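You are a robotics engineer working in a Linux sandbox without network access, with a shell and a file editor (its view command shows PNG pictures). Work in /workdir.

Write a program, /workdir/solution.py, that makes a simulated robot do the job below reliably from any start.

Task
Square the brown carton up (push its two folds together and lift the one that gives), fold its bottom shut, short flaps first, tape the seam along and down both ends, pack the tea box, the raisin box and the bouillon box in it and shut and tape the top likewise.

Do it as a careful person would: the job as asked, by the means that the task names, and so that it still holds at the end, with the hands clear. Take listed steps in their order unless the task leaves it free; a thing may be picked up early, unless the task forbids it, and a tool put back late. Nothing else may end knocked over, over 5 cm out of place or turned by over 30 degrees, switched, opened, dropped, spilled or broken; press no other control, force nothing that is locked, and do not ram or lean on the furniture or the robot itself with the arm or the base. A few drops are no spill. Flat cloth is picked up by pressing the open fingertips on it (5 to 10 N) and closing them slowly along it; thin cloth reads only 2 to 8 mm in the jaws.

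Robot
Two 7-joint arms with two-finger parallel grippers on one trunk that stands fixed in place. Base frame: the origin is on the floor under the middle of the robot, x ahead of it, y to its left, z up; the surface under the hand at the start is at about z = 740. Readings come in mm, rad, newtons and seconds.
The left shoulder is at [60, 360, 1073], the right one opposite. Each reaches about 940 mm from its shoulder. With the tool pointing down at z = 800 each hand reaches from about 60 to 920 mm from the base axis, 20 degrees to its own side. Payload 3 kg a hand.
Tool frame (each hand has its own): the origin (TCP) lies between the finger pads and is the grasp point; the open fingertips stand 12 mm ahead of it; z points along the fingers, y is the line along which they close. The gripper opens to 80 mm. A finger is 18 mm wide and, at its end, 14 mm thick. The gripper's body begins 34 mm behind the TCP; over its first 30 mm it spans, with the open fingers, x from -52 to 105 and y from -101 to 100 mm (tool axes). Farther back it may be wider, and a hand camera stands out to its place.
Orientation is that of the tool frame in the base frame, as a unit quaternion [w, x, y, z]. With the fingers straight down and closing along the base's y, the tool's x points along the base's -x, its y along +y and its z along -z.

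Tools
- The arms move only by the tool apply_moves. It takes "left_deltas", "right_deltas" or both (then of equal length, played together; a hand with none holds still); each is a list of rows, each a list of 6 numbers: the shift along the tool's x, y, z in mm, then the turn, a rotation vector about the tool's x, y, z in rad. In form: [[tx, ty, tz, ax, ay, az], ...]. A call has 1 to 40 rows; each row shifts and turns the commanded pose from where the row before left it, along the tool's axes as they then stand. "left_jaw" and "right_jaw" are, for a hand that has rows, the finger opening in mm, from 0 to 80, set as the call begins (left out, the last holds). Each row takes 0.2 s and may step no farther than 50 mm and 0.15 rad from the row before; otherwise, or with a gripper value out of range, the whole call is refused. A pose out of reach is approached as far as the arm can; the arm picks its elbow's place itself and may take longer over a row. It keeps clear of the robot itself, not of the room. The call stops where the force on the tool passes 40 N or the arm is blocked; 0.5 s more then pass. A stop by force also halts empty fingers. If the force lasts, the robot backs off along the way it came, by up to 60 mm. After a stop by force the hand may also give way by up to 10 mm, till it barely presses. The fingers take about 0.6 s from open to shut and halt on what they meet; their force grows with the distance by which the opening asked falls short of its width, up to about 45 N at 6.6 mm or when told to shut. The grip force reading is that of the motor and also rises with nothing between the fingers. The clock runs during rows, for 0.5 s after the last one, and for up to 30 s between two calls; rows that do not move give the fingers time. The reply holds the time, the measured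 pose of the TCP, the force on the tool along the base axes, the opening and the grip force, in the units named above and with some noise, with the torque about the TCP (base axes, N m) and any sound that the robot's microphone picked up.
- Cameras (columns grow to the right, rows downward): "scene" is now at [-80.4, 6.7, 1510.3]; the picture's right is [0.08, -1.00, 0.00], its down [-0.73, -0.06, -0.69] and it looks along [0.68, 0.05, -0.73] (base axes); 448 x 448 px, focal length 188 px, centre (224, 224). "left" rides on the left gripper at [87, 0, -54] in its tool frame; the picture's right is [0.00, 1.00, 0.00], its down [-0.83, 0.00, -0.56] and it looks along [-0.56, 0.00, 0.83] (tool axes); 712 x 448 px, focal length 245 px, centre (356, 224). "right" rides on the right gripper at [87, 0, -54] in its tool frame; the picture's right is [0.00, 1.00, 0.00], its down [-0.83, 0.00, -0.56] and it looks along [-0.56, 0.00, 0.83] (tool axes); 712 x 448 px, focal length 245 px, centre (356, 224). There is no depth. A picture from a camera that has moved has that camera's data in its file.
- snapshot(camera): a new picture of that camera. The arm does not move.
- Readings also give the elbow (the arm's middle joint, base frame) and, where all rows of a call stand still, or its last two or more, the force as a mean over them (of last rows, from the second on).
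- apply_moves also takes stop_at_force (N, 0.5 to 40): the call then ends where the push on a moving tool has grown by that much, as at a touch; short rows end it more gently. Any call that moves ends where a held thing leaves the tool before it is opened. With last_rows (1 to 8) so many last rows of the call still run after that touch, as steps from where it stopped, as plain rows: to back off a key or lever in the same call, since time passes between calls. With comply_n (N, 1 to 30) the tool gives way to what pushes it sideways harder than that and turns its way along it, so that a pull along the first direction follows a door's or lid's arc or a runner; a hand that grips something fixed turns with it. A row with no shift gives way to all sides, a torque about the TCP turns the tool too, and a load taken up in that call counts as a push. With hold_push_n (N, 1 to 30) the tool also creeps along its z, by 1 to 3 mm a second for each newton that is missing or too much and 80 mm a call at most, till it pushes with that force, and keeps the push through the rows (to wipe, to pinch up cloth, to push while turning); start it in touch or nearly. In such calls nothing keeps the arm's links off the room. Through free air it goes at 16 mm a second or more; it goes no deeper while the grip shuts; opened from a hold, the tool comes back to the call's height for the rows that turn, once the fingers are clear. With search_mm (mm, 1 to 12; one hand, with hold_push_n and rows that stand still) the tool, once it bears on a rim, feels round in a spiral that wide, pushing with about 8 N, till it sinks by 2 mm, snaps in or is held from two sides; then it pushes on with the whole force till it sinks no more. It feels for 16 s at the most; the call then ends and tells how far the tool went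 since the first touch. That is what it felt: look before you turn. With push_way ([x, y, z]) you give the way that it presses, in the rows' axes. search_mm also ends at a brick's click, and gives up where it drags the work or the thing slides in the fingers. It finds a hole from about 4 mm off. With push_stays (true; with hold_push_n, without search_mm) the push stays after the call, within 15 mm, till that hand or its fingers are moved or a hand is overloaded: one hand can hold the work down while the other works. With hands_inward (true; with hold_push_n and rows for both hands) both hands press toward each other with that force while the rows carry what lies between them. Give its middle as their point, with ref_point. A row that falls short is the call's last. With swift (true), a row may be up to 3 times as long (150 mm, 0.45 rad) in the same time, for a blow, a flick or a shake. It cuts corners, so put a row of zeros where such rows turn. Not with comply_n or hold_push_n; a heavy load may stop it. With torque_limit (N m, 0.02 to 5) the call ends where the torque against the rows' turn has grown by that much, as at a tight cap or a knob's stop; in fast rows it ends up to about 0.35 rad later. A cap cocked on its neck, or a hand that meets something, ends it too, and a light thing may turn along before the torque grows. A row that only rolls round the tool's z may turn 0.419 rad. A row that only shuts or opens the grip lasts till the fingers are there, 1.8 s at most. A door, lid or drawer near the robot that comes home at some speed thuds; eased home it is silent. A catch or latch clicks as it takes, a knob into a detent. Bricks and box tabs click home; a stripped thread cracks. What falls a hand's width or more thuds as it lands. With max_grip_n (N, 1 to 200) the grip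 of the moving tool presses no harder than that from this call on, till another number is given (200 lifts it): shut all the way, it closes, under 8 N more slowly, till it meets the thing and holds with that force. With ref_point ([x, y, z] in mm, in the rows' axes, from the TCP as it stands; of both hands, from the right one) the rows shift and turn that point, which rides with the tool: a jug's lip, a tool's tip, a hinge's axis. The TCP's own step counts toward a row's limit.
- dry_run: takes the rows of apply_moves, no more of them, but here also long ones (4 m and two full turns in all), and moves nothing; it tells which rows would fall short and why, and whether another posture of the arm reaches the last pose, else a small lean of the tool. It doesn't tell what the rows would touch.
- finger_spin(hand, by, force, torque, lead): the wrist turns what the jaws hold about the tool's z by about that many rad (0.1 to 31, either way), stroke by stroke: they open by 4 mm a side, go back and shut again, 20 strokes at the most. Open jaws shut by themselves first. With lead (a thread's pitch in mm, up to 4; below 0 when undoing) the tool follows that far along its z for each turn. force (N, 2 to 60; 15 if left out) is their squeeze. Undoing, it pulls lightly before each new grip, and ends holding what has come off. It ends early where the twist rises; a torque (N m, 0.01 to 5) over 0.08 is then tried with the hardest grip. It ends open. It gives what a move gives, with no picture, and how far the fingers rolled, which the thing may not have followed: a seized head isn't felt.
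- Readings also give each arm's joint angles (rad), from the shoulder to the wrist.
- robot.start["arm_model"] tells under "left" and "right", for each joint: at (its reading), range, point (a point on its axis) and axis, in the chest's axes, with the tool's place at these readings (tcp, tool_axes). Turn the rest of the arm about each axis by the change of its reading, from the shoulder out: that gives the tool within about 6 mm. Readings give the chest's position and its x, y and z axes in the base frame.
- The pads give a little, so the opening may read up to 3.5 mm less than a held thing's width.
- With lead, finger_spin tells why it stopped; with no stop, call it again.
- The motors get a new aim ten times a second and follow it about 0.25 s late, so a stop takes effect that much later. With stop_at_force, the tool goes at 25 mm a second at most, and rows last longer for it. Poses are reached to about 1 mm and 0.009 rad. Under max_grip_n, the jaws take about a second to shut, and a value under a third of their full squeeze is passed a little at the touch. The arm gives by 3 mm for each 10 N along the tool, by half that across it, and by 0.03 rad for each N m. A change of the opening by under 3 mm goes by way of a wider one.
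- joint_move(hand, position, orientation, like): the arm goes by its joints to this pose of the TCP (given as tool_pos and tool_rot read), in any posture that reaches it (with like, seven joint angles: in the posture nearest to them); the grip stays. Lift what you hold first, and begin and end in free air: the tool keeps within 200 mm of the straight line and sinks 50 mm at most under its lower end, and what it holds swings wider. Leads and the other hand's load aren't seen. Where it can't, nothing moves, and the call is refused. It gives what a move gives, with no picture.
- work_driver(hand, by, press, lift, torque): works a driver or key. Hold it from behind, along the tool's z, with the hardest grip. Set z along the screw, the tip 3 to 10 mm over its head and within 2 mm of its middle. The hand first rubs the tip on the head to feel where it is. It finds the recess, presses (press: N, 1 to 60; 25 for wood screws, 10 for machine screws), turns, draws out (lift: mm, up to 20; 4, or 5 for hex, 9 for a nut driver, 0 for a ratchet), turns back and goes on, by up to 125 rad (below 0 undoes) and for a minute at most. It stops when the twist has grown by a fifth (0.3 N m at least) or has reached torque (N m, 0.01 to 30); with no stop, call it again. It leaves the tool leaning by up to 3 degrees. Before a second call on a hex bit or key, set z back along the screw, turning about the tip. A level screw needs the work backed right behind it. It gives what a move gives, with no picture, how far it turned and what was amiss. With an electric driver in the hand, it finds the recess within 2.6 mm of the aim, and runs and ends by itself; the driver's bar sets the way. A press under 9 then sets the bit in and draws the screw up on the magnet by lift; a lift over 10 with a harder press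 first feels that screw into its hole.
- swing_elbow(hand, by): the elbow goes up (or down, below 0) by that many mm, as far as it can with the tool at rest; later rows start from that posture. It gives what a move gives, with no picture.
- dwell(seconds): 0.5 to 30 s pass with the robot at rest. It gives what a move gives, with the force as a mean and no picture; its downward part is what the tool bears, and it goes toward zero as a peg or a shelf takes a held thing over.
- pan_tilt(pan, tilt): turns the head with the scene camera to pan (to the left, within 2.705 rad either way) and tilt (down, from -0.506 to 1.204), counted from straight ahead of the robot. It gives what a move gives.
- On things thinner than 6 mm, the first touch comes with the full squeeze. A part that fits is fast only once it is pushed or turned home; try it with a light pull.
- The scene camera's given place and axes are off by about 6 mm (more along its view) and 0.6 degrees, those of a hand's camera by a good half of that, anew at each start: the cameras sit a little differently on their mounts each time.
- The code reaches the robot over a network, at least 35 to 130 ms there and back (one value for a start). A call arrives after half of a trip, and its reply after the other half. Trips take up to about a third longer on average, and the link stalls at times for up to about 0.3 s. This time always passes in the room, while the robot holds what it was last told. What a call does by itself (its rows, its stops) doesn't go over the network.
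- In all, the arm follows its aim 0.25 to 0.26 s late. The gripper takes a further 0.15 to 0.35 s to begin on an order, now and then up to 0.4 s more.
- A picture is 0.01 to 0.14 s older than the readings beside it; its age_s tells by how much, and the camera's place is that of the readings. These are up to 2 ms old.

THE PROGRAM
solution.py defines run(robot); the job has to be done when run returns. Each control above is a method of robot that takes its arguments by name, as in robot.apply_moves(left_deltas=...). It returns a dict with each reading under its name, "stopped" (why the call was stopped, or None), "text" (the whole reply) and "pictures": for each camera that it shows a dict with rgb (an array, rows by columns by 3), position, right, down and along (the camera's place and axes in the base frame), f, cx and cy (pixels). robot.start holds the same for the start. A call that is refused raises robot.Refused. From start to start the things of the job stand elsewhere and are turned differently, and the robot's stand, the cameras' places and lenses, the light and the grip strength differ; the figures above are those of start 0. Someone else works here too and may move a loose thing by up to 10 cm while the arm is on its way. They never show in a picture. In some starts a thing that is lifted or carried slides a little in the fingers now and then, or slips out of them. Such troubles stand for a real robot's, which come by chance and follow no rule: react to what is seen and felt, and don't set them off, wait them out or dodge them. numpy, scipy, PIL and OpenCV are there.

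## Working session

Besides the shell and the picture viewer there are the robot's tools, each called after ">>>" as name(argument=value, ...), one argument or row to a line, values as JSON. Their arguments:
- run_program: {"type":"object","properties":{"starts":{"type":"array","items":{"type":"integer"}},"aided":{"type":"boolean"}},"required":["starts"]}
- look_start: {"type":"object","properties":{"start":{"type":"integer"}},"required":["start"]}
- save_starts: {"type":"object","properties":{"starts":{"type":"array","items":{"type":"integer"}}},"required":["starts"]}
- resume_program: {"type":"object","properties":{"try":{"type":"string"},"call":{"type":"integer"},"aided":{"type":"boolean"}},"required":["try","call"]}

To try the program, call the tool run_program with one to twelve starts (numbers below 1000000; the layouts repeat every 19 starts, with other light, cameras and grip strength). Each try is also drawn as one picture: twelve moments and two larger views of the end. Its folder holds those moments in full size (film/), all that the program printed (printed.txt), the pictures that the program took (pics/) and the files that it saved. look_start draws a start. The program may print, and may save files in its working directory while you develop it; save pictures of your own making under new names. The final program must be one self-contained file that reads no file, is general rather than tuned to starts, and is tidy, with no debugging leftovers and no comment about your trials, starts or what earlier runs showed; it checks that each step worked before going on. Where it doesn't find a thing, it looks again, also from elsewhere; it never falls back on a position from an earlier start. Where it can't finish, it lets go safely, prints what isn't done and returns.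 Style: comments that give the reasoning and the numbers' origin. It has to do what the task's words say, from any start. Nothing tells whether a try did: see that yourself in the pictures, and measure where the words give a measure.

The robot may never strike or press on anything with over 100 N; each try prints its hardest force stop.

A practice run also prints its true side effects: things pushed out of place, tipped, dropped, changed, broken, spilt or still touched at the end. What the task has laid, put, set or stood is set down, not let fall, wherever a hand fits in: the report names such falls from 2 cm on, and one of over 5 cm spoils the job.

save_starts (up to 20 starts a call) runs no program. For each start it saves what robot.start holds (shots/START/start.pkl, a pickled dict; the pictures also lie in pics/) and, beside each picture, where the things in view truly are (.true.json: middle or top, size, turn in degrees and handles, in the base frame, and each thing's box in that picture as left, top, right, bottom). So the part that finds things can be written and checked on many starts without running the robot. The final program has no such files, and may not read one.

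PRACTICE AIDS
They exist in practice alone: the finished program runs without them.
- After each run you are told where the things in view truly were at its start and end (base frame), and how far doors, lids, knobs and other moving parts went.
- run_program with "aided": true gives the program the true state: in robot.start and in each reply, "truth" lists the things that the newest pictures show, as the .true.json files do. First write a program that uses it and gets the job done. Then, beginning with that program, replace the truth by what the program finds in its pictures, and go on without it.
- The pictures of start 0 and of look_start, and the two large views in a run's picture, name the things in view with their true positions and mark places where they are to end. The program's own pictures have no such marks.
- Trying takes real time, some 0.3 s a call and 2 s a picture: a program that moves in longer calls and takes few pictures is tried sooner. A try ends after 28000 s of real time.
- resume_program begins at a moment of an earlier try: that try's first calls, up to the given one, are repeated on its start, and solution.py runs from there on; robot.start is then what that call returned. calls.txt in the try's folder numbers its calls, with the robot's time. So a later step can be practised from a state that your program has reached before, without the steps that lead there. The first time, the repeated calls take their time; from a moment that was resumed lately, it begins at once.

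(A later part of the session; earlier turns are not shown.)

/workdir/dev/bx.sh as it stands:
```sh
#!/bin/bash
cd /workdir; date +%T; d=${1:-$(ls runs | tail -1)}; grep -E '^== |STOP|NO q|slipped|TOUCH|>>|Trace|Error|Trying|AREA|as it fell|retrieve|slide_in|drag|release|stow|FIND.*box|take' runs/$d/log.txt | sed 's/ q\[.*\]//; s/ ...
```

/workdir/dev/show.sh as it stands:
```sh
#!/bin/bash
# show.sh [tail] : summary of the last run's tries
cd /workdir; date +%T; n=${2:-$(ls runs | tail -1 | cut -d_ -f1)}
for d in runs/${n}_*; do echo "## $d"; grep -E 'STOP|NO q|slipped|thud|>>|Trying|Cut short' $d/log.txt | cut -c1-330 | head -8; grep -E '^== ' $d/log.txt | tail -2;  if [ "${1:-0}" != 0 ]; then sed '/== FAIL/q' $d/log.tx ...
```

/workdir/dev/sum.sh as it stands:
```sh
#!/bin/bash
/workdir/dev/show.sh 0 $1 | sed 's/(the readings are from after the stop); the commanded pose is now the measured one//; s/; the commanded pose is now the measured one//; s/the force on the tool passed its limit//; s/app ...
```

>>> run_program(
  starts=[95,99,102,103,105,107,108,110,112,115],
  aided=true,
)

```text
start 95: the program ran to its end; ended at 664 s after 322 calls; force stops 1, the hardest at 40 N; side effects: none; picture: runs/090_start95/film.png
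truly, at the start (base frame, mm): brown carton middle [747.0, -211.0, 742.0], turned -86.0 degrees; tea box middle [683.0, 53.0, 760.0], turned -179.0 degrees; brown carton inside top [703.0, -215.0, 818.0], turned -86.0 degrees; raisin box middle [811.0, -19.0, 755.0], turned 80.0 degrees; bouillon box middle [698.0, 194.0, 756.0], turned -52.0 degrees; brown carton back bottom flap middle [670.0, -368.0, 751.0], turned to 0.0 degrees (shut 90.0, open 0.0); brown carton right bottom flap middle [677.0, -397.0, 744.0], turned to -0.0 degrees (shut 90.0, open 0.0); brown carton front bottom flap middle [659.0, -218.0, 742.0], turned to 0.0 degrees (shut 90.0, open 0.0); brown carton left bottom flap middle [660.0, -188.0, 748.0], turned to 0.0 degrees (shut 90.0, open 0.0); brown carton back wall middle [759.0, -361.0, 751.0], turned to 178.0 degrees (shut 90.0, open 0.0); brown carton left wall middle [745.0, -181.0, 748.0], turned to 2.0 degrees (shut 90.0, open 0.0); brown carton back top flap middle [847.0, -354.0, 751.0], turned to 0.0 degrees (shut 90.0, open 0.0); red tape gun middle [754.0, -616.0, 769.0], turned 10.0 degrees
truly, at the end (base frame, mm): brown carton middle [642.0, 50.0, 792.0], turned 0.0 degrees; brown carton front top flap middle [642.0, 12.0, 843.0], turned to 90.3 degrees (shut 90.0, open 0.0); brown carton back top flap middle [649.0, -66.0, 843.0], turned to 90.2 degrees (shut 90.0, open 0.0); brown carton left top flap middle [577.0, -25.0, 839.0], turned to 90.0 degrees (shut 90.0, open 0.0); brown carton back wall middle [649.0, -104.0, 792.0], turned to 92.6 degrees (shut 90.0, open 0.0); brown carton right top flap middle [714.0, -29.0, 839.0], turned to 90.0 degrees (shut 90.0, open 0.0); brown carton left wall middle [539.0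, -27.0, 792.0], turned to 87.4 degrees (shut 90.0, open 0.0); brown carton right wall middle [752.0, -27.0, 792.0], turned to 87.4 degrees (shut 90.0, open 0.0)
truly, parts that move: brown carton back bottom flap turns from 90 (shut) to 0 (open) degrees: 0 at the start, -0.8 to 90.3 on the way, 90 at the end; brown carton right bottom flap turns from 90 (shut) to 0 (open) degrees: -0 at the start, -0 to 114.1 on the way, 89.7 at the end; brown carton front bottom flap turns from 90 (shut) to 0 (open) degrees: 0 at the start, -1.3 to 90.3 on the way, 90 at the end; brown carton left bottom flap turns from 90 (shut) to 0 (open) degrees: 0 at the start, 0 to 111.2 on the way, 89.7 at the end; brown carton back wall turns from 90 (shut) to 0 (open) degrees: 178 at the start, 46.2 to 178 on the way, 92.6 at the end; brown carton left wall turns from 90 (shut) to 0 (open) degrees: 2 at the start, 2 to 133.8 on the way, 87.4 at the end; brown carton back top flap turns from 90 (shut) to 0 (open) degrees: 0 at the start, -1 to 90.3 on the way, 90.2 at the end; brown carton front top flap turns from 90 (shut) to 0 (open) degrees: 0 at the start, -127.3 to 90.3 on the way, 90.3 at the end
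ok

start 99: the program ran to its end; ended at 669 s after 321 calls; force stops 0; side effects: none; picture: runs/090_start99/film.png
truly, at the start (base frame, mm): brown carton middle [748.0, -197.0, 742.0], turned -114.0 degrees; tea box middle [828.0, 200.0, 760.0], turned 73.0 degrees; brown carton inside top [707.0, -179.0, 818.0], turned -114.0 degrees; raisin box middle [820.0, 20.0, 755.0], turned 123.0 degrees; bouillon box middle [609.0, 25.0, 756.0], turned 47.0 degrees; brown carton back bottom flap middle [607.0, -299.0, 751.0], turned to 0.0 degrees (shut 90.0, open 0.0); brown carton right bottom flap middle [599.0, -328.0, 744.0], turned to -0.0 degrees (shut 90.0, open 0.0); brown carton front bottom flap middle [667.0, -161.0, 742.0], turned to 0.0 degrees (shut 90.0, open 0.0); brown carton back wall middle [688.0, -334.0, 751.0], turned to 178.0 degrees (shut 90.0, open 0.0); brown carton left bottom flap middle [682.0, -135.0, 748.0], turned to 0.0 degrees (shut 90.0, open 0.0); brown carton left wall middle [760.0, -169.0, 748.0], turned to 2.0 degrees (shut 90.0, open 0.0); brown carton back top flap middle [770.0, -369.0, 751.0], turned to 0.0 degrees (shut 90.0, open 0.0); brown carton front top flap middle [830.0, -232.0, 742.0], turned to 0.0 degrees (shut 90.0, open 0.0); brown carton left top flap middle [838.0, -203.0, 748.0], turned to 0.0 degrees (shut 90.0, open 0.0)
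truly, at the end (base frame, mm): brown carton middle [641.0, 49.0, 792.0], turned 0.0 degrees; brown carton front top flap middle [641.0, 11.0, 843.0], turned to 90.3 degrees (shut 90.0, open 0.0); brown carton back top flap middle [648.0, -67.0, 843.0], turned to 90.1 degrees (shut 90.0, open 0.0); brown carton left top flap middle [576.0, -27.0, 839.0], turned to 90.0 degrees (shut 90.0, open 0.0); brown carton back wall middle [648.0, -105.0, 792.0], turned to 92.6 degrees (shut 90.0, open 0.0); brown carton right top flap middle [713.0, -29.0, 839.0], turned to 90.0 degrees (shut 90.0, open 0.0); brown carton left wall middle [538.0, -29.0, 792.0], turned to 87.4 degrees (shut 90.0, open 0.0); brown carton right wall middle [751.0, -27.0, 792.0], turned to 87.4 degrees (shut 90.0, open 0.0)
truly, parts that move: brown carton back bottom flap turns from 90 (shut) to 0 (open) degrees: 0 at the start, -0.8 to 90.3 on the way, 90 at the end; brown carton right bottom flap turns from 90 (shut) to 0 (open) degrees: -0 at the start, -0 to 114.1 on the way, 89.7 at the end; brown carton front bottom flap turns from 90 (shut) to 0 (open) degrees: 0 at the start, -1.3 to 90.3 on the way, 90 at the end; brown carton back wall turns from 90 (shut) to 0 (open) degrees: 178 at the start, 48.9 to 178 on the way, 92.6 at the end; brown carton left bottom flap turns from 90 (shut) to 0 (open) degrees: 0 at the start, 0 to 114.2 on the way, 89.7 at the end; brown carton left wall turns from 90 (shut) to 0 (open) degrees: 2 at the start, 2 to 131.1 on the way, 87.4 at the end; brown carton back top flap turns from 90 (shut) to 0 (open) degrees: 0 at the start, -0.6 to 90.3 on the way, 90.1 at the end; brown carton front top flap turns from 90 (shut) to 0 (open) degrees: 0 at the start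, -127.7 to 90.3 on the way, 90.3 at the end
ok

start 102: the program ran to its end; ended at 769 s after 348 calls; force stops 0; side effects: none; picture: runs/090_start102/film.png
truly, at the start (base frame, mm): tea box middle [632.0, 131.0, 760.0], turned 120.0 degrees; brown carton inside top [794.0, -224.0, 818.0], turned -159.0 degrees; raisin box middle [727.0, -18.0, 755.0], turned 151.0 degrees; bouillon box middle [773.0, 170.0, 756.0], turned 154.0 degrees; brown carton right bottom flap middle [611.0, -252.0, 744.0], turned to -0.0 degrees (shut 90.0, open 0.0); brown carton back bottom flap middle [638.0, -237.0, 751.0], turned to 0.0 degrees (shut 90.0, open 0.0); brown carton right wall middle [642.0, -331.0, 744.0], turned to 2.0 degrees (shut 90.0, open 0.0); brown carton back wall middle [670.0, -320.0, 751.0], turned to 178.0 degrees (shut 90.0, open 0.0); brown carton right top flap middle [673.0, -410.0, 744.0], turned to -0.0 degrees (shut 90.0, open 0.0); brown carton back top flap middle [703.0, -403.0, 751.0], turned to 0.0 degrees (shut 90.0, open 0.0); brown carton front bottom flap middle [778.0, -183.0, 742.0], turned to 0.0 degrees (shut 90.0, open 0.0); brown carton left bottom flap middle [807.0, -176.0, 748.0], turned to 0.0 degrees (shut 90.0, open 0.0); brown carton left wall middle [838.0, -255.0, 748.0], turned to 2.0 degrees (shut 90.0, open 0.0)
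truly, at the end (base frame, mm): brown carton middle [639.0, 51.0, 792.0], turned 0.0 degrees; brown carton front top flap middle [639.0, 12.0, 843.0], turned to 90.3 degrees (shut 90.0, open 0.0); brown carton back top flap middle [646.0, -65.0, 843.0], turned to 90.1 degrees (shut 90.0, open 0.0); brown carton left top flap middle [574.0, -25.0, 839.0], turned to 90.0 degrees (shut 90.0, open 0.0); brown carton back wall middle [646.0, -103.0, 792.0], turned to 92.6 degrees (shut 90.0, open 0.0); brown carton right top flap middle [711.0, -27.0, 839.0], turned to 90.0 degrees (shut 90.0, open 0.0); brown carton left wall middle [536.0, -27.0, 792.0], turned to 87.4 degrees (shut 90.0, open 0.0); brown carton right wall middle [749.0, -25.0, 792.0], turned to 87.4 degrees (shut 90.0, open 0.0)
truly, parts that move: brown carton right bottom flap turns from 90 (shut) to 0 (open) degrees: -0 at the start, -0 to 114.5 on the way, 89.7 at the end; brown carton back bottom flap turns from 90 (shut) to 0 (open) degrees: 0 at the start, -0.8 to 90.3 on the way, 90 at the end; brown carton right wall turns from 90 (shut) to 0 (open) degrees: 2 at the start, 2 to 132.9 on the way, 87.4 at the end; brown carton back wall turns from 90 (shut) to 0 (open) degrees: 178 at the start, 47.1 to 178 on the way, 92.6 at the end; brown carton right top flap turns from 90 (shut) to 0 (open) degrees: -0 at the start, -117.8 to 113.8 on the way, 90 at the end; brown carton back top flap turns from 90 (shut) to 0 (open) degrees: 0 at the start, -1.1 to 90.3 on the way, 90.1 at the end; brown carton front bottom flap turns from 90 (shut) to 0 (open) degrees: 0 at the start, -1 to 90.3 on the way, 90 at the end; brown carton left bottom flap turns from 90 (shut) to 0 (open) degrees: 0 at the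 start, 0 to 115.9 on the way, 89.7 at the end
ok

start 103: the program ran to its end; ended at 684 s after 319 calls; force stops 0; side effects: none; picture: runs/090_start103/film.png
truly, at the start (base frame, mm): brown carton middle [646.0, -267.0, 742.0], turned -66.0 degrees; tea box middle [647.0, 83.0, 760.0], turned 167.0 degrees; brown carton inside top [605.0, -285.0, 818.0], turned -66.0 degrees; raisin box middle [622.0, -84.0, 755.0], turned -161.0 degrees; bouillon box middle [772.0, 46.0, 756.0], turned 171.0 degrees; brown carton back bottom flap middle [624.0, -440.0, 751.0], turned to 0.0 degrees (shut 90.0, open 0.0); brown carton front bottom flap middle [564.0, -302.0, 742.0], turned to 0.0 degrees (shut 90.0, open 0.0); brown carton left bottom flap middle [556.0, -273.0, 748.0], turned to 0.0 degrees (shut 90.0, open 0.0); brown carton back wall middle [706.0, -404.0, 751.0], turned to 178.0 degrees (shut 90.0, open 0.0); brown carton left wall middle [633.0, -239.0, 748.0], turned to 2.0 degrees (shut 90.0, open 0.0); brown carton back top flap middle [787.0, -368.0, 751.0], turned to 0.0 degrees (shut 90.0, open 0.0); brown carton left top flap middle [711.0, -205.0, 748.0], turned to 0.0 degrees (shut 90.0, open 0.0); brown carton front top flap middle [727.0, -231.0, 742.0], turned to 0.0 degrees (shut 90.0, open 0.0)
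truly, at the end (base frame, mm): brown carton middle [639.0, 53.0, 792.0], turned 0.0 degrees; brown carton front top flap middle [639.0, 14.0, 843.0], turned to 90.3 degrees (shut 90.0, open 0.0); brown carton back top flap middle [645.0, -63.0, 843.0], turned to 90.1 degrees (shut 90.0, open 0.0); brown carton left top flap middle [573.0, -23.0, 839.0], turned to 90.0 degrees (shut 90.0, open 0.0); brown carton back wall middle [645.0, -101.0, 792.0], turned to 92.6 degrees (shut 90.0, open 0.0); brown carton right top flap middle [711.0, -26.0, 839.0], turned to 90.0 degrees (shut 90.0, open 0.0); brown carton left wall middle [535.0, -24.0, 792.0], turned to 87.4 degrees (shut 90.0, open 0.0); brown carton right wall middle [749.0, -24.0, 792.0], turned to 87.4 degrees (shut 90.0, open 0.0); leaflet middle [977.0, -199.0, 873.0], turned -81.0 degrees
truly, parts that move: brown carton back bottom flap turns from 90 (shut) to 0 (open) degrees: 0 at the start, -1 to 90.3 on the way, 90 at the end; brown carton front bottom flap turns from 90 (shut) to 0 (open) degrees: 0 at the start, -1.1 to 90.3 on the way, 90 at the end; brown carton left bottom flap turns from 90 (shut) to 0 (open) degrees: 0 at the start, 0 to 113.4 on the way, 89.7 at the end; brown carton back wall turns from 90 (shut) to 0 (open) degrees: 178 at the start, 46.3 to 178 on the way, 92.6 at the end; brown carton left wall turns from 90 (shut) to 0 (open) degrees: 2 at the start, 2 to 133.7 on the way, 87.4 at the end; brown carton back top flap turns from 90 (shut) to 0 (open) degrees: 0 at the start, -0.9 to 90.3 on the way, 90.1 at the end; brown carton left top flap turns from 90 (shut) to 0 (open) degrees: 0 at the start, -116.9 to 112.2 on the way, 90 at the end; brown carton front top flap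 turns from 90 (shut) to 0 (open) degrees: 0 at the start, -127.8 to 90.3 on the way, 90.3 at the end
ok

start 105: the program ran to its end; ended at 763 s after 358 calls; force stops 0; side effects: none; picture: runs/090_start105/film.png
truly, at the start (base frame, mm): brown carton middle [689.0, -179.0, 742.0], turned -83.0 degrees; tea box middle [648.0, 134.0, 760.0], turned 91.0 degrees; brown carton inside top [645.0, -184.0, 818.0], turned -83.0 degrees; raisin box middle [791.0, 62.0, 755.0], turned -11.0 degrees; bouillon box middle [601.0, 7.0, 756.0], turned -8.0 degrees; brown carton back bottom flap middle [619.0, -339.0, 751.0], turned to 0.0 degrees (shut 90.0, open 0.0); brown carton back wall middle [707.0, -328.0, 751.0], turned to 178.0 degrees (shut 90.0, open 0.0); brown carton front bottom flap middle [601.0, -190.0, 742.0], turned to 0.0 degrees (shut 90.0, open 0.0); brown carton left bottom flap middle [601.0, -159.0, 748.0], turned to 0.0 degrees (shut 90.0, open 0.0); brown carton left wall middle [685.0, -149.0, 748.0], turned to 2.0 degrees (shut 90.0, open 0.0); brown carton back top flap middle [795.0, -317.0, 751.0], turned to 0.0 degrees (shut 90.0, open 0.0)
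truly, at the end (base frame, mm): brown carton middle [634.0, 53.0, 792.0], turned 1.0 degrees; brown carton front top flap middle [634.0, 14.0, 843.0], turned to 90.3 degrees (shut 90.0, open 0.0); brown carton back top flap middle [642.0, -63.0, 843.0], turned to 90.1 degrees (shut 90.0, open 0.0); brown carton left top flap middle [569.0, -24.0, 839.0], turned to 90.0 degrees (shut 90.0, open 0.0); brown carton back wall middle [643.0, -101.0, 792.0], turned to 92.6 degrees (shut 90.0, open 0.0); brown carton right top flap middle [707.0, -25.0, 839.0], turned to 90.0 degrees (shut 90.0, open 0.0); brown carton left wall middle [531.0, -26.0, 792.0], turned to 87.4 degrees (shut 90.0, open 0.0); brown carton right wall middle [745.0, -23.0, 792.0], turned to 87.4 degrees (shut 90.0, open 0.0)
truly, parts that move: brown carton back bottom flap turns from 90 (shut) to 0 (open) degrees: 0 at the start, -0.5 to 90.3 on the way, 90 at the end; brown carton back wall turns from 90 (shut) to 0 (open) degrees: 178 at the start, 47.1 to 178 on the way, 92.6 at the end; brown carton front bottom flap turns from 90 (shut) to 0 (open) degrees: 0 at the start, -0.8 to 90.3 on the way, 90 at the end; brown carton left bottom flap turns from 90 (shut) to 0 (open) degrees: 0 at the start, 0 to 113.3 on the way, 89.7 at the end; brown carton left wall turns from 90 (shut) to 0 (open) degrees: 2 at the start, 2 to 132.9 on the way, 87.4 at the end; brown carton back top flap turns from 90 (shut) to 0 (open) degrees: 0 at the start, -1.3 to 90.3 on the way, 90.1 at the end; brown carton front top flap turns from 90 (shut) to 0 (open) degrees: 0 at the start, -124.7 to 90.3 on the way, 90.3 at the end; brown carton left top flap turns from 90 (shut) to 0 (open) degrees: 0 at the start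, -118.2 to 114.4 on the way, 90 at the end
ok

start 107: the program ran to its end; ended at 670 s after 312 calls; force stops 2, the hardest at 40 N; side effects: none; picture: runs/090_start107/film.png
truly, at the start (base frame, mm): brown carton middle [711.0, -83.0, 742.0], turned -82.0 degrees; tea box middle [690.0, 248.0, 760.0], turned -150.0 degrees; brown carton inside top [667.0, -89.0, 818.0], turned -82.0 degrees; raisin box middle [867.0, 195.0, 755.0], turned 22.0 degrees; bouillon box middle [687.0, 390.0, 756.0], turned -153.0 degrees; brown carton back bottom flap middle [642.0, -243.0, 751.0], turned to 0.0 degrees (shut 90.0, open 0.0); brown carton back wall middle [730.0, -232.0, 751.0], turned to 178.0 degrees (shut 90.0, open 0.0); brown carton front bottom flap middle [623.0, -95.0, 742.0], turned to 0.0 degrees (shut 90.0, open 0.0); brown carton left bottom flap middle [623.0, -64.0, 748.0], turned to 0.0 degrees (shut 90.0, open 0.0); brown carton back top flap middle [818.0, -220.0, 751.0], turned to 0.0 degrees (shut 90.0, open 0.0); brown carton left wall middle [707.0, -53.0, 748.0], turned to 2.0 degrees (shut 90.0, open 0.0); brown carton front top flap middle [799.0, -71.0, 742.0], turned to 0.0 degrees (shut 90.0, open 0.0); red tape gun middle [753.0, -503.0, 769.0], turned 10.0 degrees; brown carton left top flap middle [791.0, -42.0, 748.0], turned to 0.0 degrees (shut 90.0, open 0.0)
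truly, at the end (base frame, mm): brown carton middle [640.0, 51.0, 792.0], turned 0.0 degrees; brown carton front top flap middle [641.0, 13.0, 843.0], turned to 90.3 degrees (shut 90.0, open 0.0); brown carton back top flap middle [647.0, -64.0, 843.0], turned to 90.1 degrees (shut 90.0, open 0.0); brown carton left top flap middle [575.0, -24.0, 839.0], turned to 90.0 degrees (shut 90.0, open 0.0); brown carton back wall middle [647.0, -103.0, 792.0], turned to 92.5 degrees (shut 90.0, open 0.0); brown carton right top flap middle [713.0, -27.0, 839.0], turned to 90.0 degrees (shut 90.0, open 0.0); brown carton left wall middle [537.0, -26.0, 792.0], turned to 87.5 degrees (shut 90.0, open 0.0); brown carton right wall middle [751.0, -25.0, 792.0], turned to 87.5 degrees (shut 90.0, open 0.0)
truly, parts that move: brown carton back bottom flap turns from 90 (shut) to 0 (open) degrees: 0 at the start, -1.1 to 90.3 on the way, 90 at the end; brown carton back wall turns from 90 (shut) to 0 (open) degrees: 178 at the start, 48.9 to 178 on the way, 92.5 at the end; brown carton front bottom flap turns from 90 (shut) to 0 (open) degrees: 0 at the start, -1.2 to 90.3 on the way, 90 at the end; brown carton left bottom flap turns from 90 (shut) to 0 (open) degrees: 0 at the start, 0 to 115.8 on the way, 89.7 at the end; brown carton back top flap turns from 90 (shut) to 0 (open) degrees: 0 at the start, -1 to 90.3 on the way, 90.1 at the end; brown carton left wall turns from 90 (shut) to 0 (open) degrees: 2 at the start, 2 to 131.2 on the way, 87.5 at the end; brown carton front top flap turns from 90 (shut) to 0 (open) degrees: 0 at the start, -123.9 to 90.3 on the way, 90.3 at the end; brown carton left top flap turns from 90 (shut) to 0 (open) degrees: 0 at the start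, -117.4 to 115.6 on the way, 90 at the end
ok

start 108: the program ran to its end; ended at 687 s after 322 calls; force stops 1, the hardest at 40 N; side effects: none; picture: runs/090_start108/film.png
truly, at the start (base frame, mm): brown carton middle [720.0, -45.0, 742.0], turned -90.0 degrees; tea box middle [642.0, 246.0, 760.0], turned -97.0 degrees; brown carton inside top [675.0, -45.0, 818.0], turned -90.0 degrees; raisin box middle [784.0, 206.0, 755.0], turned -105.0 degrees; bouillon box middle [813.0, 333.0, 756.0], turned -7.0 degrees; brown carton back bottom flap middle [631.0, -195.0, 751.0], turned to 0.0 degrees (shut 90.0, open 0.0); brown carton back wall middle [720.0, -195.0, 751.0], turned to 178.0 degrees (shut 90.0, open 0.0); brown carton front bottom flap middle [631.0, -45.0, 742.0], turned to 0.0 degrees (shut 90.0, open 0.0); brown carton left bottom flap middle [635.0, -15.0, 748.0], turned to 0.0 degrees (shut 90.0, open 0.0); brown carton back top flap middle [809.0, -195.0, 751.0], turned to 0.0 degrees (shut 90.0, open 0.0); brown carton left wall middle [720.0, -15.0, 748.0], turned to 2.0 degrees (shut 90.0, open 0.0); brown carton front top flap middle [809.0, -45.0, 742.0], turned to 0.0 degrees (shut 90.0, open 0.0); red tape gun middle [754.0, -466.0, 769.0], turned 10.0 degrees; brown carton left top flap middle [805.0, -15.0, 748.0], turned to 0.0 degrees (shut 90.0, open 0.0)
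truly, at the end (base frame, mm): brown carton middle [645.0, 50.0, 792.0], turned 1.0 degrees; brown carton front top flap middle [645.0, 12.0, 843.0], turned to 90.3 degrees (shut 90.0, open 0.0); brown carton back top flap middle [653.0, -65.0, 843.0], turned to 90.1 degrees (shut 90.0, open 0.0); brown carton left top flap middle [581.0, -26.0, 839.0], turned to 90.0 degrees (shut 90.0, open 0.0); brown carton back wall middle [654.0, -103.0, 792.0], turned to 92.5 degrees (shut 90.0, open 0.0); brown carton right top flap middle [718.0, -27.0, 839.0], turned to 90.0 degrees (shut 90.0, open 0.0); brown carton left wall middle [542.0, -29.0, 792.0], turned to 87.5 degrees (shut 90.0, open 0.0); brown carton right wall middle [756.0, -25.0, 792.0], turned to 87.5 degrees (shut 90.0, open 0.0); red tape gun middle [761.0, -465.0, 769.0], turned 10.0 degrees
truly, parts that move: brown carton back bottom flap turns from 90 (shut) to 0 (open) degrees: 0 at the start, -0.4 to 90.3 on the way, 90 at the end; brown carton back wall turns from 90 (shut) to 0 (open) degrees: 178 at the start, 47.4 to 178 on the way, 92.5 at the end; brown carton front bottom flap turns from 90 (shut) to 0 (open) degrees: 0 at the start, -0.2 to 90.3 on the way, 90 at the end; brown carton left bottom flap turns from 90 (shut) to 0 (open) degrees: 0 at the start, 0 to 115.5 on the way, 89.7 at the end; brown carton back top flap turns from 90 (shut) to 0 (open) degrees: 0 at the start, -0.9 to 90.3 on the way, 90.1 at the end; brown carton left wall turns from 90 (shut) to 0 (open) degrees: 2 at the start, 2 to 132.6 on the way, 87.5 at the end; brown carton front top flap turns from 90 (shut) to 0 (open) degrees: 0 at the start, -124.7 to 90.3 on the way, 90.3 at the end; brown carton left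 top flap turns from 90 (shut) to 0 (open) degrees: 0 at the start, -116.5 to 115.6 on the way, 90 at the end
ok

start 110: the program ran to its end; ended at 690 s after 315 calls; force stops 0; side effects: none; picture: runs/090_start110/film.png
truly, at the start (base frame, mm): brown carton middle [739.0, -164.0, 742.0], turned -76.0 degrees; tea box middle [621.0, 27.0, 760.0], turned -44.0 degrees; brown carton inside top [696.0, -175.0, 818.0], turned -76.0 degrees; raisin box middle [782.0, 38.0, 755.0], turned 29.0 degrees; bouillon box middle [678.0, 182.0, 756.0], turned 159.0 degrees; brown carton left bottom flap middle [650.0, -155.0, 748.0], turned to 0.0 degrees (shut 90.0, open 0.0); brown carton front bottom flap middle [653.0, -186.0, 742.0], turned to 0.0 degrees (shut 90.0, open 0.0); brown carton back bottom flap middle [690.0, -331.0, 751.0], turned to 0.0 degrees (shut 90.0, open 0.0); brown carton left wall middle [732.0, -135.0, 748.0], turned to 2.0 degrees (shut 90.0, open 0.0)
truly, at the end (base frame, mm): brown carton middle [642.0, 49.0, 792.0], turned 1.0 degrees; brown carton front top flap middle [642.0, 11.0, 843.0], turned to 90.3 degrees (shut 90.0, open 0.0); brown carton back top flap middle [650.0, -66.0, 843.0], turned to 90.1 degrees (shut 90.0, open 0.0); brown carton left top flap middle [577.0, -27.0, 839.0], turned to 90.0 degrees (shut 90.0, open 0.0); brown carton back wall middle [650.0, -104.0, 792.0], turned to 92.6 degrees (shut 90.0, open 0.0); brown carton right top flap middle [715.0, -28.0, 839.0], turned to 90.0 degrees (shut 90.0, open 0.0); brown carton left wall middle [539.0, -29.0, 792.0], turned to 87.4 degrees (shut 90.0, open 0.0); brown carton right wall middle [753.0, -27.0, 792.0], turned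 to 87.4 degrees (shut 90.0, open 0.0)
truly, parts that move: brown carton left bottom flap turns from 90 (shut) to 0 (open) degrees: 0 at the start, 0 to 111.2 on the way, 89.7 at the end; brown carton front bottom flap turns from 90 (shut) to 0 (open) degrees: 0 at the start, -1.4 to 90.3 on the way, 90 at the end; brown carton back bottom flap turns from 90 (shut) to 0 (open) degrees: 0 at the start, -0.9 to 90.3 on the way, 90 at the end; brown carton left wall turns from 90 (shut) to 0 (open) degrees: 2 at the start, 2 to 131.5 on the way, 87.4 at the end; brown carton back wall turns from 90 (shut) to 0 (open) degrees: 178 at the start, 48.6 to 178 on the way, 92.6 at the end; brown carton back top flap turns from 90 (shut) to 0 (open) degrees: 0 at the start, -1.2 to 90.3 on the way, 90.1 at the end; brown carton front top flap turns from 90 (shut) to 0 (open) degrees: 0 at the start, -126.2 to 90.3 on the way, 90.3 at the end; brown carton left top flap turns from 90 (shut) to 0 (open) degrees: 0 at the start, -116 to 115.2 on the way, 90 at the end
ok

start 112: the program ran to its end; ended at 709 s after 340 calls; force stops 0; side effects: none; picture: runs/090_start112/film.png
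truly, at the start (base frame, mm): brown carton middle [668.0, -263.0, 742.0], turned -97.0 degrees; tea box middle [613.0, 157.0, 760.0], turned -96.0 degrees; brown carton inside top [623.0, -257.0, 818.0], turned -97.0 degrees; raisin box middle [728.0, 136.0, 755.0], turned 50.0 degrees; bouillon box middle [596.0, -52.0, 756.0], turned 36.0 degrees; brown carton back bottom flap middle [560.0, -400.0, 751.0], turned to 0.0 degrees (shut 90.0, open 0.0); brown carton front bottom flap middle [579.0, -252.0, 742.0], turned to 0.0 degrees (shut 90.0, open 0.0); brown carton left bottom flap middle [587.0, -222.0, 748.0], turned to 0.0 degrees (shut 90.0, open 0.0); brown carton back wall middle [648.0, -412.0, 751.0], turned to 178.0 degrees (shut 90.0, open 0.0); brown carton left wall middle [671.0, -233.0, 748.0], turned to 2.0 degrees (shut 90.0, open 0.0); brown carton back top flap middle [736.0, -423.0, 751.0], turned to 0.0 degrees (shut 90.0, open 0.0)
truly, at the end (base frame, mm): brown carton middle [639.0, 48.0, 792.0], turned 1.0 degrees; brown carton front top flap middle [639.0, 10.0, 843.0], turned to 90.3 degrees (shut 90.0, open 0.0); brown carton back top flap middle [647.0, -67.0, 843.0], turned to 90.1 degrees (shut 90.0, open 0.0); brown carton left top flap middle [574.0, -28.0, 839.0], turned to 90.0 degrees (shut 90.0, open 0.0); brown carton back wall middle [647.0, -105.0, 792.0], turned to 92.6 degrees (shut 90.0, open 0.0); brown carton right top flap middle [712.0, -29.0, 839.0], turned to 90.0 degrees (shut 90.0, open 0.0); brown carton left wall middle [536.0, -30.0, 792.0], turned to 87.4 degrees (shut 90.0, open 0.0); brown carton right wall middle [750.0, -27.0, 792.0], turned to 87.4 degrees (shut 90.0, open 0.0)
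truly, parts that move: brown carton back bottom flap turns from 90 (shut) to 0 (open) degrees: 0 at the start, -1 to 90.3 on the way, 90 at the end; brown carton front bottom flap turns from 90 (shut) to 0 (open) degrees: 0 at the start, -1.3 to 90.3 on the way, 90 at the end; brown carton left bottom flap turns from 90 (shut) to 0 (open) degrees: 0 at the start, 0 to 111.9 on the way, 89.7 at the end; brown carton back wall turns from 90 (shut) to 0 (open) degrees: 178 at the start, 49.5 to 178 on the way, 92.6 at the end; brown carton left wall turns from 90 (shut) to 0 (open) degrees: 2 at the start, 2 to 130.5 on the way, 87.4 at the end; brown carton back top flap turns from 90 (shut) to 0 (open) degrees: 0 at the start, -0.8 to 90.3 on the way, 90.1 at the end; brown carton front top flap turns from 90 (shut) to 0 (open) degrees: 0 at the start, -129 to 90.3 on the way, 90.3 at the end; brown carton left top flap turns from 90 (shut) to 0 (open) degrees: 0 at the start, -115 to 112.5 on the way, 90 at the end
ok

start 115: the program ran to its end; ended at 760 s after 369 calls; force stops 0; side effects: none; picture: runs/090_start115/film.png
truly, at the start (base frame, mm): tea box middle [723.0, 14.0, 760.0], turned 32.0 degrees; brown carton inside top [732.0, -252.0, 818.0], turned -111.0 degrees; raisin box middle [832.0, -16.0, 755.0], turned -99.0 degrees; bouillon box middle [746.0, 189.0, 756.0], turned 85.0 degrees; brown carton back bottom flap middle [636.0, -376.0, 751.0], turned to 0.0 degrees (shut 90.0, open 0.0); brown carton back wall middle [718.0, -408.0, 751.0], turned to 178.0 degrees (shut 90.0, open 0.0); brown carton front bottom flap middle [690.0, -236.0, 742.0], turned to 0.0 degrees (shut 90.0, open 0.0); brown carton left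 bottom flap middle [705.0, -210.0, 748.0], turned to 0.0 degrees (shut 90.0, open 0.0); brown carton back top flap middle [801.0, -441.0, 751.0], turned to 0.0 degrees (shut 90.0, open 0.0); brown carton left wall middle [784.0, -241.0, 748.0], turned to 2.0 degrees (shut 90.0, open 0.0)
truly, at the end (base frame, mm): brown carton middle [666.0, 53.0, 792.0], turned 1.0 degrees; brown carton front top flap middle [666.0, 14.0, 843.0], turned to 90.3 degrees (shut 90.0, open 0.0); brown carton back top flap middle [673.0, -63.0, 843.0], turned to 90.1 degrees (shut 90.0, open 0.0); brown carton left top flap middle [601.0, -23.0, 839.0], turned to 90.0 degrees (shut 90.0, open 0.0); brown carton back wall middle [674.0, -101.0, 792.0], turned to 92.6 degrees (shut 90.0, open 0.0); brown carton right top flap middle [739.0, -25.0, 839.0], turned to 90.0 degrees (shut 90.0, open 0.0); brown carton left wall middle [563.0, -25.0, 792.0], turned to 87.4 degrees (shut 90.0, open 0.0); brown carton right wall middle [777.0, -23.0, 792.0], turned to 87.4 degrees (shut 90.0, open 0.0)
truly, parts that move: brown carton back bottom flap turns from 90 (shut) to 0 (open) degrees: 0 at the start, -0.6 to 90.3 on the way, 90 at the end; brown carton back wall turns from 90 (shut) to 0 (open) degrees: 178 at the start, 48.1 to 178 on the way, 92.6 at the end; brown carton front bottom flap turns from 90 (shut) to 0 (open) degrees: 0 at the start, -0.7 to 90.3 on the way, 90 at the end; brown carton left bottom flap turns from 90 (shut) to 0 (open) degrees: 0 at the start, 0 to 113.1 on the way, 89.7 at the end; brown carton back top flap turns from 90 (shut) to 0 (open) degrees: 0 at the start, -1.2 to 90.3 on the way, 90.1 at the end; brown carton left wall turns from 90 (shut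) to 0 (open) degrees: 2 at the start, 2 to 131.9 on the way, 87.4 at the end; brown carton front top flap turns from 90 (shut) to 0 (open) degrees: 0 at the start, -126.8 to 90.3 on the way, 90.3 at the end; brown carton left top flap turns from 90 (shut) to 0 (open) degrees: 0 at the start, -118.5 to 114.9 on the way, 90 at the end
ok
```

```bash
cd /workdir && dev/sum.sh 090 | grep -v '^== 19'
```

```text
02:17:50
## runs/090_start102
Something slipped out of the right hand.
 #290 631s bring_gun L(600,-28,861)F(0,0,6)w80 R(713,-456,898)F(-1,0,-2)w0 STOP stopped in row 10 (right hand): the held thing left the tool | bouillon(644,-28,759)y90 gun(778,-497,769)y-9 
Something slipped out of the right hand.
 #326 729s roll_tape R(749,-623,845)F(2,-1,1)w0 STOP stopped in row 27 (right hand): the held thing left the tool | gun(738,-469,769)y-5 
Something slipped out of the right hand.
== END ok 769s
## runs/090_start103
== END ok 684s
## runs/090_start105
== END ok 762s
## runs/090_start107
 #35 62s open_up L(641,97,753)w61 R(645,-289,760)w60 STOP stopped in row 4 (left hand):  at 40 N 
Cut short: stopped in row 4 (left hand):  at 40 N 
Trying again to open the carton: the carton fell flat again
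 #50 81s open_up L(640,96,753)w60 R(648,-290,758)w61 STOP stopped in row 4 (left hand):  at 40 N 
Cut short: stopped in row 4 (left hand):  at 40 N 
Trying again to open the carton: the carton fell flat again
== END ok 670s
## runs/090_start108
 #56 90s open_up L(648,92,753)w60 R(644,-294,759)w60 STOP stopped in row 4 (left hand):  at 40 N 
Cut short: stopped in row 4 (left hand):  at 40 N 
Trying again to open the carton: the carton fell flat again
== END ok 687s
## runs/090_start110
== END ok 690s
## runs/090_start112
 #37 57s park L(725,138,823)w29 STOP stopped in row 2 (left hand): the held thing left the tool
Something slipped out of the left hand.
 #198 410s fetch_box L(630,262,951)w24 STOP stopped in row 6 (left hand): the held thing left the tool
Something slipped out of the left hand.
 #290 596s bring_gun L(599,-31,861)F(1,1,6)w80 R(691,-481,887)w0 STOP stopped in row 7 (right hand): the held thing left the tool
Something slipped out of the right hand.
== END ok 709s
## runs/090_start115
 #124 242s bring_gun L(630,-32,936)F(2,0,5)w80 R(818,-608,846)w0 STOP stopped in row 4 (right hand): the held thing left the tool | carton(681,47,867)y180t90 Bb=88 Fb=88 gun(864,-654,769)y18 
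Something slipped out of the right hand.
 #236 486s fetch_box L(777,294,934)w13 STOP stopped in row 6 (left hand): the held thing left the tool | raisin(779,294,755)y-92 
Something slipped out of the left hand.
 #312 636s bring_gun L(627,-27,861)F(-3,2,6)w80 R(773,-476,890)w0 STOP stopped in row 9 (right hand): the held thing left the tool
Something slipped out of the right hand.
== END ok 760s
## runs/090_start95
 #64 105s open_up L(646,94,753)w61 R(642,-295,759)w60 STOP stopped in row 4 (left hand):  at 40 N 
Cut short: stopped in row 4 (left hand):  at 40 N 
Trying again to open the carton: the carton fell flat again
== END ok 664s
## runs/090_start99
== END ok 669s
```

```bash
cd /workdir && for d in runs/0{63,70,82,90}_*; do echo "# $(basename $d)"; grep -B1 -A0 -E '^ #[0-9]+ [0-9]+s open_up' $d/log.txt | grep -E 'FIND|open_up' | awk '/FIND/{print; n=0; next} {n++; if (n==3||n==4||n==5) print}' | sed 's/ q\[.*\]//; s/(the readings.*//; s/ [0-9]*s open_up//; s/ [A-Z][bt]=[-0-9]*//g; s/ carton([^ ]*//; s/w6[01]//g; s/,178,0,0,0,0//; s/ FIND#[0-9]* carton ok//; s/stopped in row//; s/the force on the tool passed its limit//' | tr -d '\n' | cut -c1-620; echo; done | paste - - | cut -c1-640 | sed 's/  */ /g'
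```

```text
# 063_start50	 (646,-108,91) err(-0.1 1.4 0.1) #34 L(644,92,754) R(649,-305,758) #35 L(644,81,755)F(0,18,3) R(649,-293,780)F(1,-18,2) | LW=10 #36 L(642,56,778) R(645,-149,904)F(0,1,4) | LW=108 
	# 063_start57
 (643,-101,90) err(-0.1 -0.6 -0.2) #63 L(643,98,755) R(642,-298,758) #64 L(645,88,755)F(-1,19,3) R(642,-286,779)F(1,-19,2) | LW=10 #65 L(642,56,777) R(642,-148,904)F(1,0,6) | LW=108 	
# 063_start62	 (647,-104,90) err(1.6 -0.3 -0.3) #55 L(647,96,754) R(646,-302,759) #56 L(650,84,754)F(0,20,2) R(646,-289,780)F(-1,-19,1) | LW=10 #57 L(648,56,777) R(646,-150,905)F(-1,1,4) | LW=107 
	# 063_start67
 (645,-101,90) err(0.8 -0.0 0.0) #56 L(644,99,754) R(644,-299,758) #57 L(646,88,754)F(0,20,1) R(645,-286,780)F(-1,-20,3) | LW=10 #58 L(644,56,777) R(645,-149,905)F(0,1,4) | LW=108 	
# 063_start68	 (691,-100,91) err(-0.2 1.8 -0.7) #62 L(686,99,754) R(696,-298,760) #63 L(689,88,754)F(-2,19,3) R(696,-285,780)F(0,-18,2) | LW=10 #64 L(686,56,777) R(691,-149,905)F(1,0,4) | LW=108 
	# 063_start70
 (651,-100,90) err(0.2 0.8 -0.3) #55 L(652,100,754) R(651,-298,759) #56 L(654,88,754)F(-1,19,1) R(651,-286,780)F(1,-17,1) | LW=10 #57 L(652,55,778) R(652,-152,905)F(-2,1,4) | LW=108 	
# 063_start72	 (639,-103,91) err(0.3 0.3 -0.7) #63 L(634,98,758) R(643,-301,759) #64 L(637,86,756)F(-2,22,5) R(643,-289,778)F(2,-20,1) | #65 L(634,56,777) R(639,-150,904)F(-3,0,5) | LW=108 
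	# 063_start73
 (644,-103,87) err(0.2 0.3 -0.3) #62 L(655,96,754) R(634,-300,761) #63 L(656,85,755)F(1,19,0) R(634,-287,781)F(-1,-20,3) | LW=10 #64 L(657,54,778) R(645,-150,906)F(0,0,4) | LW=106 	
# 063_start75	 (699,-98,89) err(1.9 -1.0 0.3) #64 L(702,100,755) R(696,-295,760) #65 L(702,90,754)F(0,18,3) R(696,-284,779)F(0,-18,2) | #66 L(703,108,753) R(699,-240,883) STOP 19 (right hand): at 41 N (693,-100,90,178,-1,0,2,1) err(2.4 -0.7 0.8) #87 L(694,101,753)F(1,0,2) R(692,-299,760) #88 L(696,90,753)F(-1,18,1)w59 R(694,-285,780)F(0,-19,1) | #89 L(695,106,753) R(694,-244,881)F(-2,2,0) STOP 19 (right hand): at 41 N (691,-94,90,171,0,0,0,0) err(0.7 0.3 -0.2) #103 L(689,104,755) R(690,-290,776) #104 L(691,94,754)F(-2,19,2) R(690,-276,796)F(1,-20,5) | LW=16 #105 L(689,53,778) R(690,-168,910)F(1,0,5) | LW=99 
	# 070_start59
 (644,-108,90) err(-0.5 0.5 -0.5) #56 L(642,92,753)F(2,-1,2) R(645,-306,760) #57 L(645,80,753)F(-1,20,6) R(646,-294,780)F(1,-19,2) | LW=10 #58 L(642,80,753)F(1,4,-2) R(645,-248,866)F(0,-4,3) | LW=47 	
# 070_start75	 (695,-105,91) err(0.7 -1.1 -0.3) #72 L(692,96,753)F(1,1,3) R(698,-304,759) #73 L(694,83,753)F(-1,19,3) R(698,-291,779)F(1,-17,2) | LW=10 #74 L(692,84,753)F(1,5,0) R(697,-245,865)F(-1,-4,2) | LW=47 
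	# 070_start77
 (693,-100,88) err(0.9 -0.4 0.6) #73 L(701,100,754) R(685,-298,760) #74 L(701,89,753)F(1,18,1) R(686,-286,779)F(-1,-16,2) | LW=10 #75 L(700,90,754)F(0,4,-1) R(688,-239,865)F(0,-4,2) | LW=47 	
# 070_start82	 (645,-101,89) err(-1.0 0.2 -0.6) #63 L(648,99,753)F(0,2,3) R(643,-299,758) #64 L(649,88,753)F(-2,22,6) R(644,-286,780)F(0,-20,2) | LW=10 #65 L(648,88,753)F(0,6,0) R(644,-240,867)F(-2,-6,3) | LW=48 
	# 070_start83
 (645,-99,89) err(1.3 -0.0 0.1) #69 L(649,101,753)F(-2,1,3) R(641,-297,759) #70 L(650,89,753)F(0,21,7) R(642,-285,780)F(-1,-20,2) | LW=10 #71 L(649,91,753)F(0,6,-1) R(642,-238,865)F(-1,-5,3) | LW=47 	
# 070_start84	 (644,-99,91) err(1.8 0.6 0.1) #62 L(640,101,753) R(648,-298,761) #63 L(643,90,753)F(-1,20,2) R(648,-284,780)F(0,-18,1) | LW=9 #64 L(642,91,755)F(0,6,-2) R(648,-238,866)F(0,-6,3) | LW=47 
	# 070_start85
 (646,-103,89) err(0.7 0.1 -0.2) #77 L(651,97,753) R(642,-300,759)w59 #78 L(652,85,753)F(0,21,4) R(644,-289,779)F(-1,-20,3) | LW=10 #79 L(651,86,754)F(1,5,-1) R(644,-242,867)F(-1,-5,4) | LW=48 	
# 070_start90	 (695,-103,88) err(-0.4 -1.1 0.1) #70 L(701,97,753) R(688,-299,760) #71 L(704,86,753)F(0,18,2) R(690,-289,779)F(0,-17,1) | #72 L(704,100,753)F(1,27,-2) R(692,-256,868)F(-2,-28,9) | (696,-105,89,178,-1,0,1,1) err(0.7 -1.7 0.6) #87 L(700,95,753)F(-1,0,2) R(691,-302,758) #88 L(701,85,753)F(-2,20,3) R(692,-289,780)F(0,-18,2) | LW=10 #89 L(700,85,753)F(0,5,-3) R(693,-243,866)F(0,-5,2) | LW=48 
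	# 070_start94
 (692,-101,90) err(-0.8 0.3 -0.3) #56 L(693,100,753)F(-2,0,2) R(691,-298,759) #57 L(696,88,753)F(-1,18,5) R(691,-286,780)F(1,-17,1) | LW=10 #58 L(693,89,753)F(0,3,-2) R(692,-240,866)F(-1,-4,1) | LW=48 	
# 082_start100	 (653,-107,90) err(-0.0 0.8 0.0) #80 L(653,92,753) R(654,-304,760) #81 L(655,82,754)F(-1,20,4) R(652,-293,780)F(0,-20,2) | LW=10 #82 L(653,83,755)F(0,4,-1) R(652,-247,865)F(0,-6,3) | LW=47 
	# 082_start101
 (643,-100,89) err(1.6 0.2 0.4) #75 L(647,101,753)F(-2,1,4) R(641,-298,760) #76 L(649,89,753)F(-2,20,6) R(641,-285,780)F(0,-17,2) | LW=10 #77 L(646,90,753)F(0,6,1) R(642,-240,865)F(0,-6,2) | LW=47 	
# 082_start104	 (644,-105,85) err(1.0 -1.2 -0.5) #77 L(663,95,753) R(626,-302,758) #78 L(663,84,753)F(1,20,5) R(627,-289,779)F(-1,-18,2) | LW=10 #79 L(662,84,754)F(0,3,-2) R(632,-244,865)F(0,-4,1) | LW=47 
	# 082_start106
 (693,-103,91) err(2.0 -0.1 -0.1) #62 L(690,96,753) R(696,-300,759) #63 L(692,86,753)F(0,18,2) R(696,-289,779)F(0,-18,2) | LW=10 #64 L(691,87,754)F(1,5,-2) R(695,-242,866)F(-1,-5,2) | LW=48 	
# 082_start109	 (697,-101,89) err(0.8 -1.4 0.2) #70 L(701,99,753)F(0,-1,5) R(695,-299,758) #71 L(702,87,753)F(0,22,7) R(696,-287,779)F(-1,-19,2) | LW=10 #72 L(700,88,753)F(0,4,0) R(696,-241,865)F(0,-6,3) | LW=47 
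	# 082_start111
 (643,-102,88) err(-0.6 -1.1 -0.3) #62 L(651,97,753) R(634,-299,760) #63 L(651,87,753)F(1,19,4) R(636,-286,781)F(0,-18,2) | LW=10 #64 L(650,88,755)F(1,4,-2) R(637,-240,866)F(0,-4,2) | LW=48 	
# 082_start113	 (691,-103,90) err(1.1 -1.7 0.6) #65 L(692,98,753)F(0,-1,2) R(689,-300,759) #66 L(694,87,753)F(0,17,1) R(689,-287,780)F(0,-17,2) | LW=10 #67 L(692,87,755)F(0,4,-2) R(690,-242,866)F(0,-4,2) | LW=48 
	# 082_start96
 (695,-106,88) err(-0.5 -0.7 -0.2) #70 L(702,94,753) R(687,-302,760) #71 L(703,83,753)F(1,20,2) R(689,-291,781)F(0,-17,2) | LW=10 #72 L(702,83,755)F(0,4,-2) R(691,-244,867)F(-1,-3,1) | LW=48 	
# 082_start97	 (643,-106,90) err(-1.0 1.2 -0.6) #56 L(642,96,753) R(644,-303,760) #57 L(645,83,753)F(-2,20,4) R(644,-292,779)F(0,-19,2) | LW=10 #58 L(643,84,754)F(0,5,-1) R(644,-245,866)F(0,-4,3) | LW=48 
	# 082_start98
 (645,-102,90) err(0.6 -0.8 0.2) #62 L(644,98,753)F(0,0,2) R(645,-299,759) #63 L(646,87,753)F(-1,22,4) R(646,-287,780)F(0,-20,2) | LW=10 #64 L(644,88,754)F(0,5,-2) R(645,-240,866)F(-1,-4,2) | LW=48 	
# 090_start102	 (643,-101,89) err(0.3 1.3 -0.1) #69 L(646,99,753)F(0,1,3) R(638,-298,759) #70 L(648,88,753)F(0,21,5) R(640,-286,780)F(-1,-18,1) | LW=10 #71 L(646,89,753)F(1,6,-1) R(641,-240,866)F(-1,-5,2) | LW=48 
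	# 090_start103
 (643,-101,92) err(1.0 0.9 -0.3) #62 L(637,99,753)F(1,0,2) R(649,-298,759) #63 L(639,88,753)F(-1,21,4) R(648,-286,780)F(2,-20,2) | LW=10 #64 L(637,89,753)F(1,5,-2) R(647,-240,866)F(0,-4,1) | LW=47 	
# 090_start105	 (652,-110,91) err(-0.6 -0.2 -0.0) #56 L(648,89,755) R(656,-308,758) #57 L(651,80,753)F(0,19,1) R(656,-295,780)F(0,-20,2) | LW=10 #58 L(649,80,755)F(1,5,-2) R(656,-249,866)F(0,-5,2) | LW=48 
	# 090_start107
 (642,-99,91) err(0.0 1.2 -0.4) #34 L(640,102,753)F(1,-3,2) R(644,-296,760) #35 L(641,97,753) R(645,-289,760) STOP 4 (left hand): at 40 N (643,-100,91,179,0,0,1,0) err(0.8 0.4 0.0) #49 L(640,100,753)F(-2,1,6) R(648,-297,756) #50 L(640,96,753) R(648,-290,758) STOP 4 (left hand): at 40 N (643,-100,91,179,-1,0,1,0) err(1.2 0.4 0.0) #64 L(639,100,753) R(646,-297,757) #65 L(642,89,753)F(-1,22,5) R(647,-286,778)F(2,-19,2) | LW=10 #66 L(640,90,754)F(-1,4,-1) R(645,-240,864)F(0,-4,0) | LW=48 	
# 090_start108	 (646,-102,89) err(0.2 -1.2 -0.6) #55 L(649,98,753)F(0,0,2) R(643,-301,760) #56 L(648,92,753) R(644,-294,759) STOP 4 (left hand): at 40 N (647,-100,90,178,-1,0,1,0) err(1.0 0.9 0.0) #70 L(647,100,754) R(646,-300,757) #71 L(648,89,753)F(-2,18,4) R(647,-287,777)F(1,-17,1) | #72 L(648,89,756)F(0,5,-1) R(647,-240,864)F(1,-4,1) | LW=48 
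	# 090_start110
 (645,-101,90) err(-0.6 -1.0 -0.5) #63 L(644,100,753)F(0,-1,2) R(646,-300,758)w59 #64 L(645,88,753)F(0,19,6) R(646,-286,779)F(1,-19,2) | LW=10 #65 L(643,88,753)F(0,3,-2) R(646,-240,866)F(0,-3,1) | LW=48 	
# 090_start112	 (639,-101,89) err(1.5 -0.3 0.4) #62 L(641,99,753)F(0,1,2) R(638,-299,759) #63 L(641,88,753)F(-3,23,5) R(638,-287,780)F(1,-20,3) | LW=10 #64 L(641,88,753)F(-1,5,-2) R(638,-240,866)F(0,-3,2) | LW=48 
	# 090_start115
 (692,-99,89) err(-0.7 -0.7 -0.3) #71 L(697,101,753)F(0,0,3) R(690,-296,759) #72 L(698,91,753)F(0,20,3) R(689,-284,778)F(0,-19,2) | LW=9 #73 L(697,91,754)F(0,4,-2) R(691,-238,866)F(-1,-4,3) | LW=48 	
# 090_start95	 (644,-102,90) err(-0.2 0.5 -0.2) #63 L(646,99,753)F(-1,0,3) R(643,-300,758) #64 L(646,94,753) R(642,-295,759) STOP 4 (left hand): at 40 N (645,-102,90,178,0,0,1,1) err(0.5 0.3 0.4) #78 L(644,97,754) R(646,-299,758) #79 L(645,87,753)F(-3,21,4) R(646,-288,779)F(2,-19,2) | LW=10 #80 L(642,88,754)F(1,4,-2) R(646,-241,865)F(-1,-4,1) | LW=48 
	# 090_start99
 (645,-100,88) err(-0.2 1.1 -0.5) #71 L(650,99,753) R(639,-299,760) #72 L(651,88,753)F(0,19,3)w59 R(640,-287,779)F(0,-18,1) | #73 L(650,90,754)F(0,3,-1)w59 R(642,-240,865)F(0,-4,2) | LW=47 	
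```

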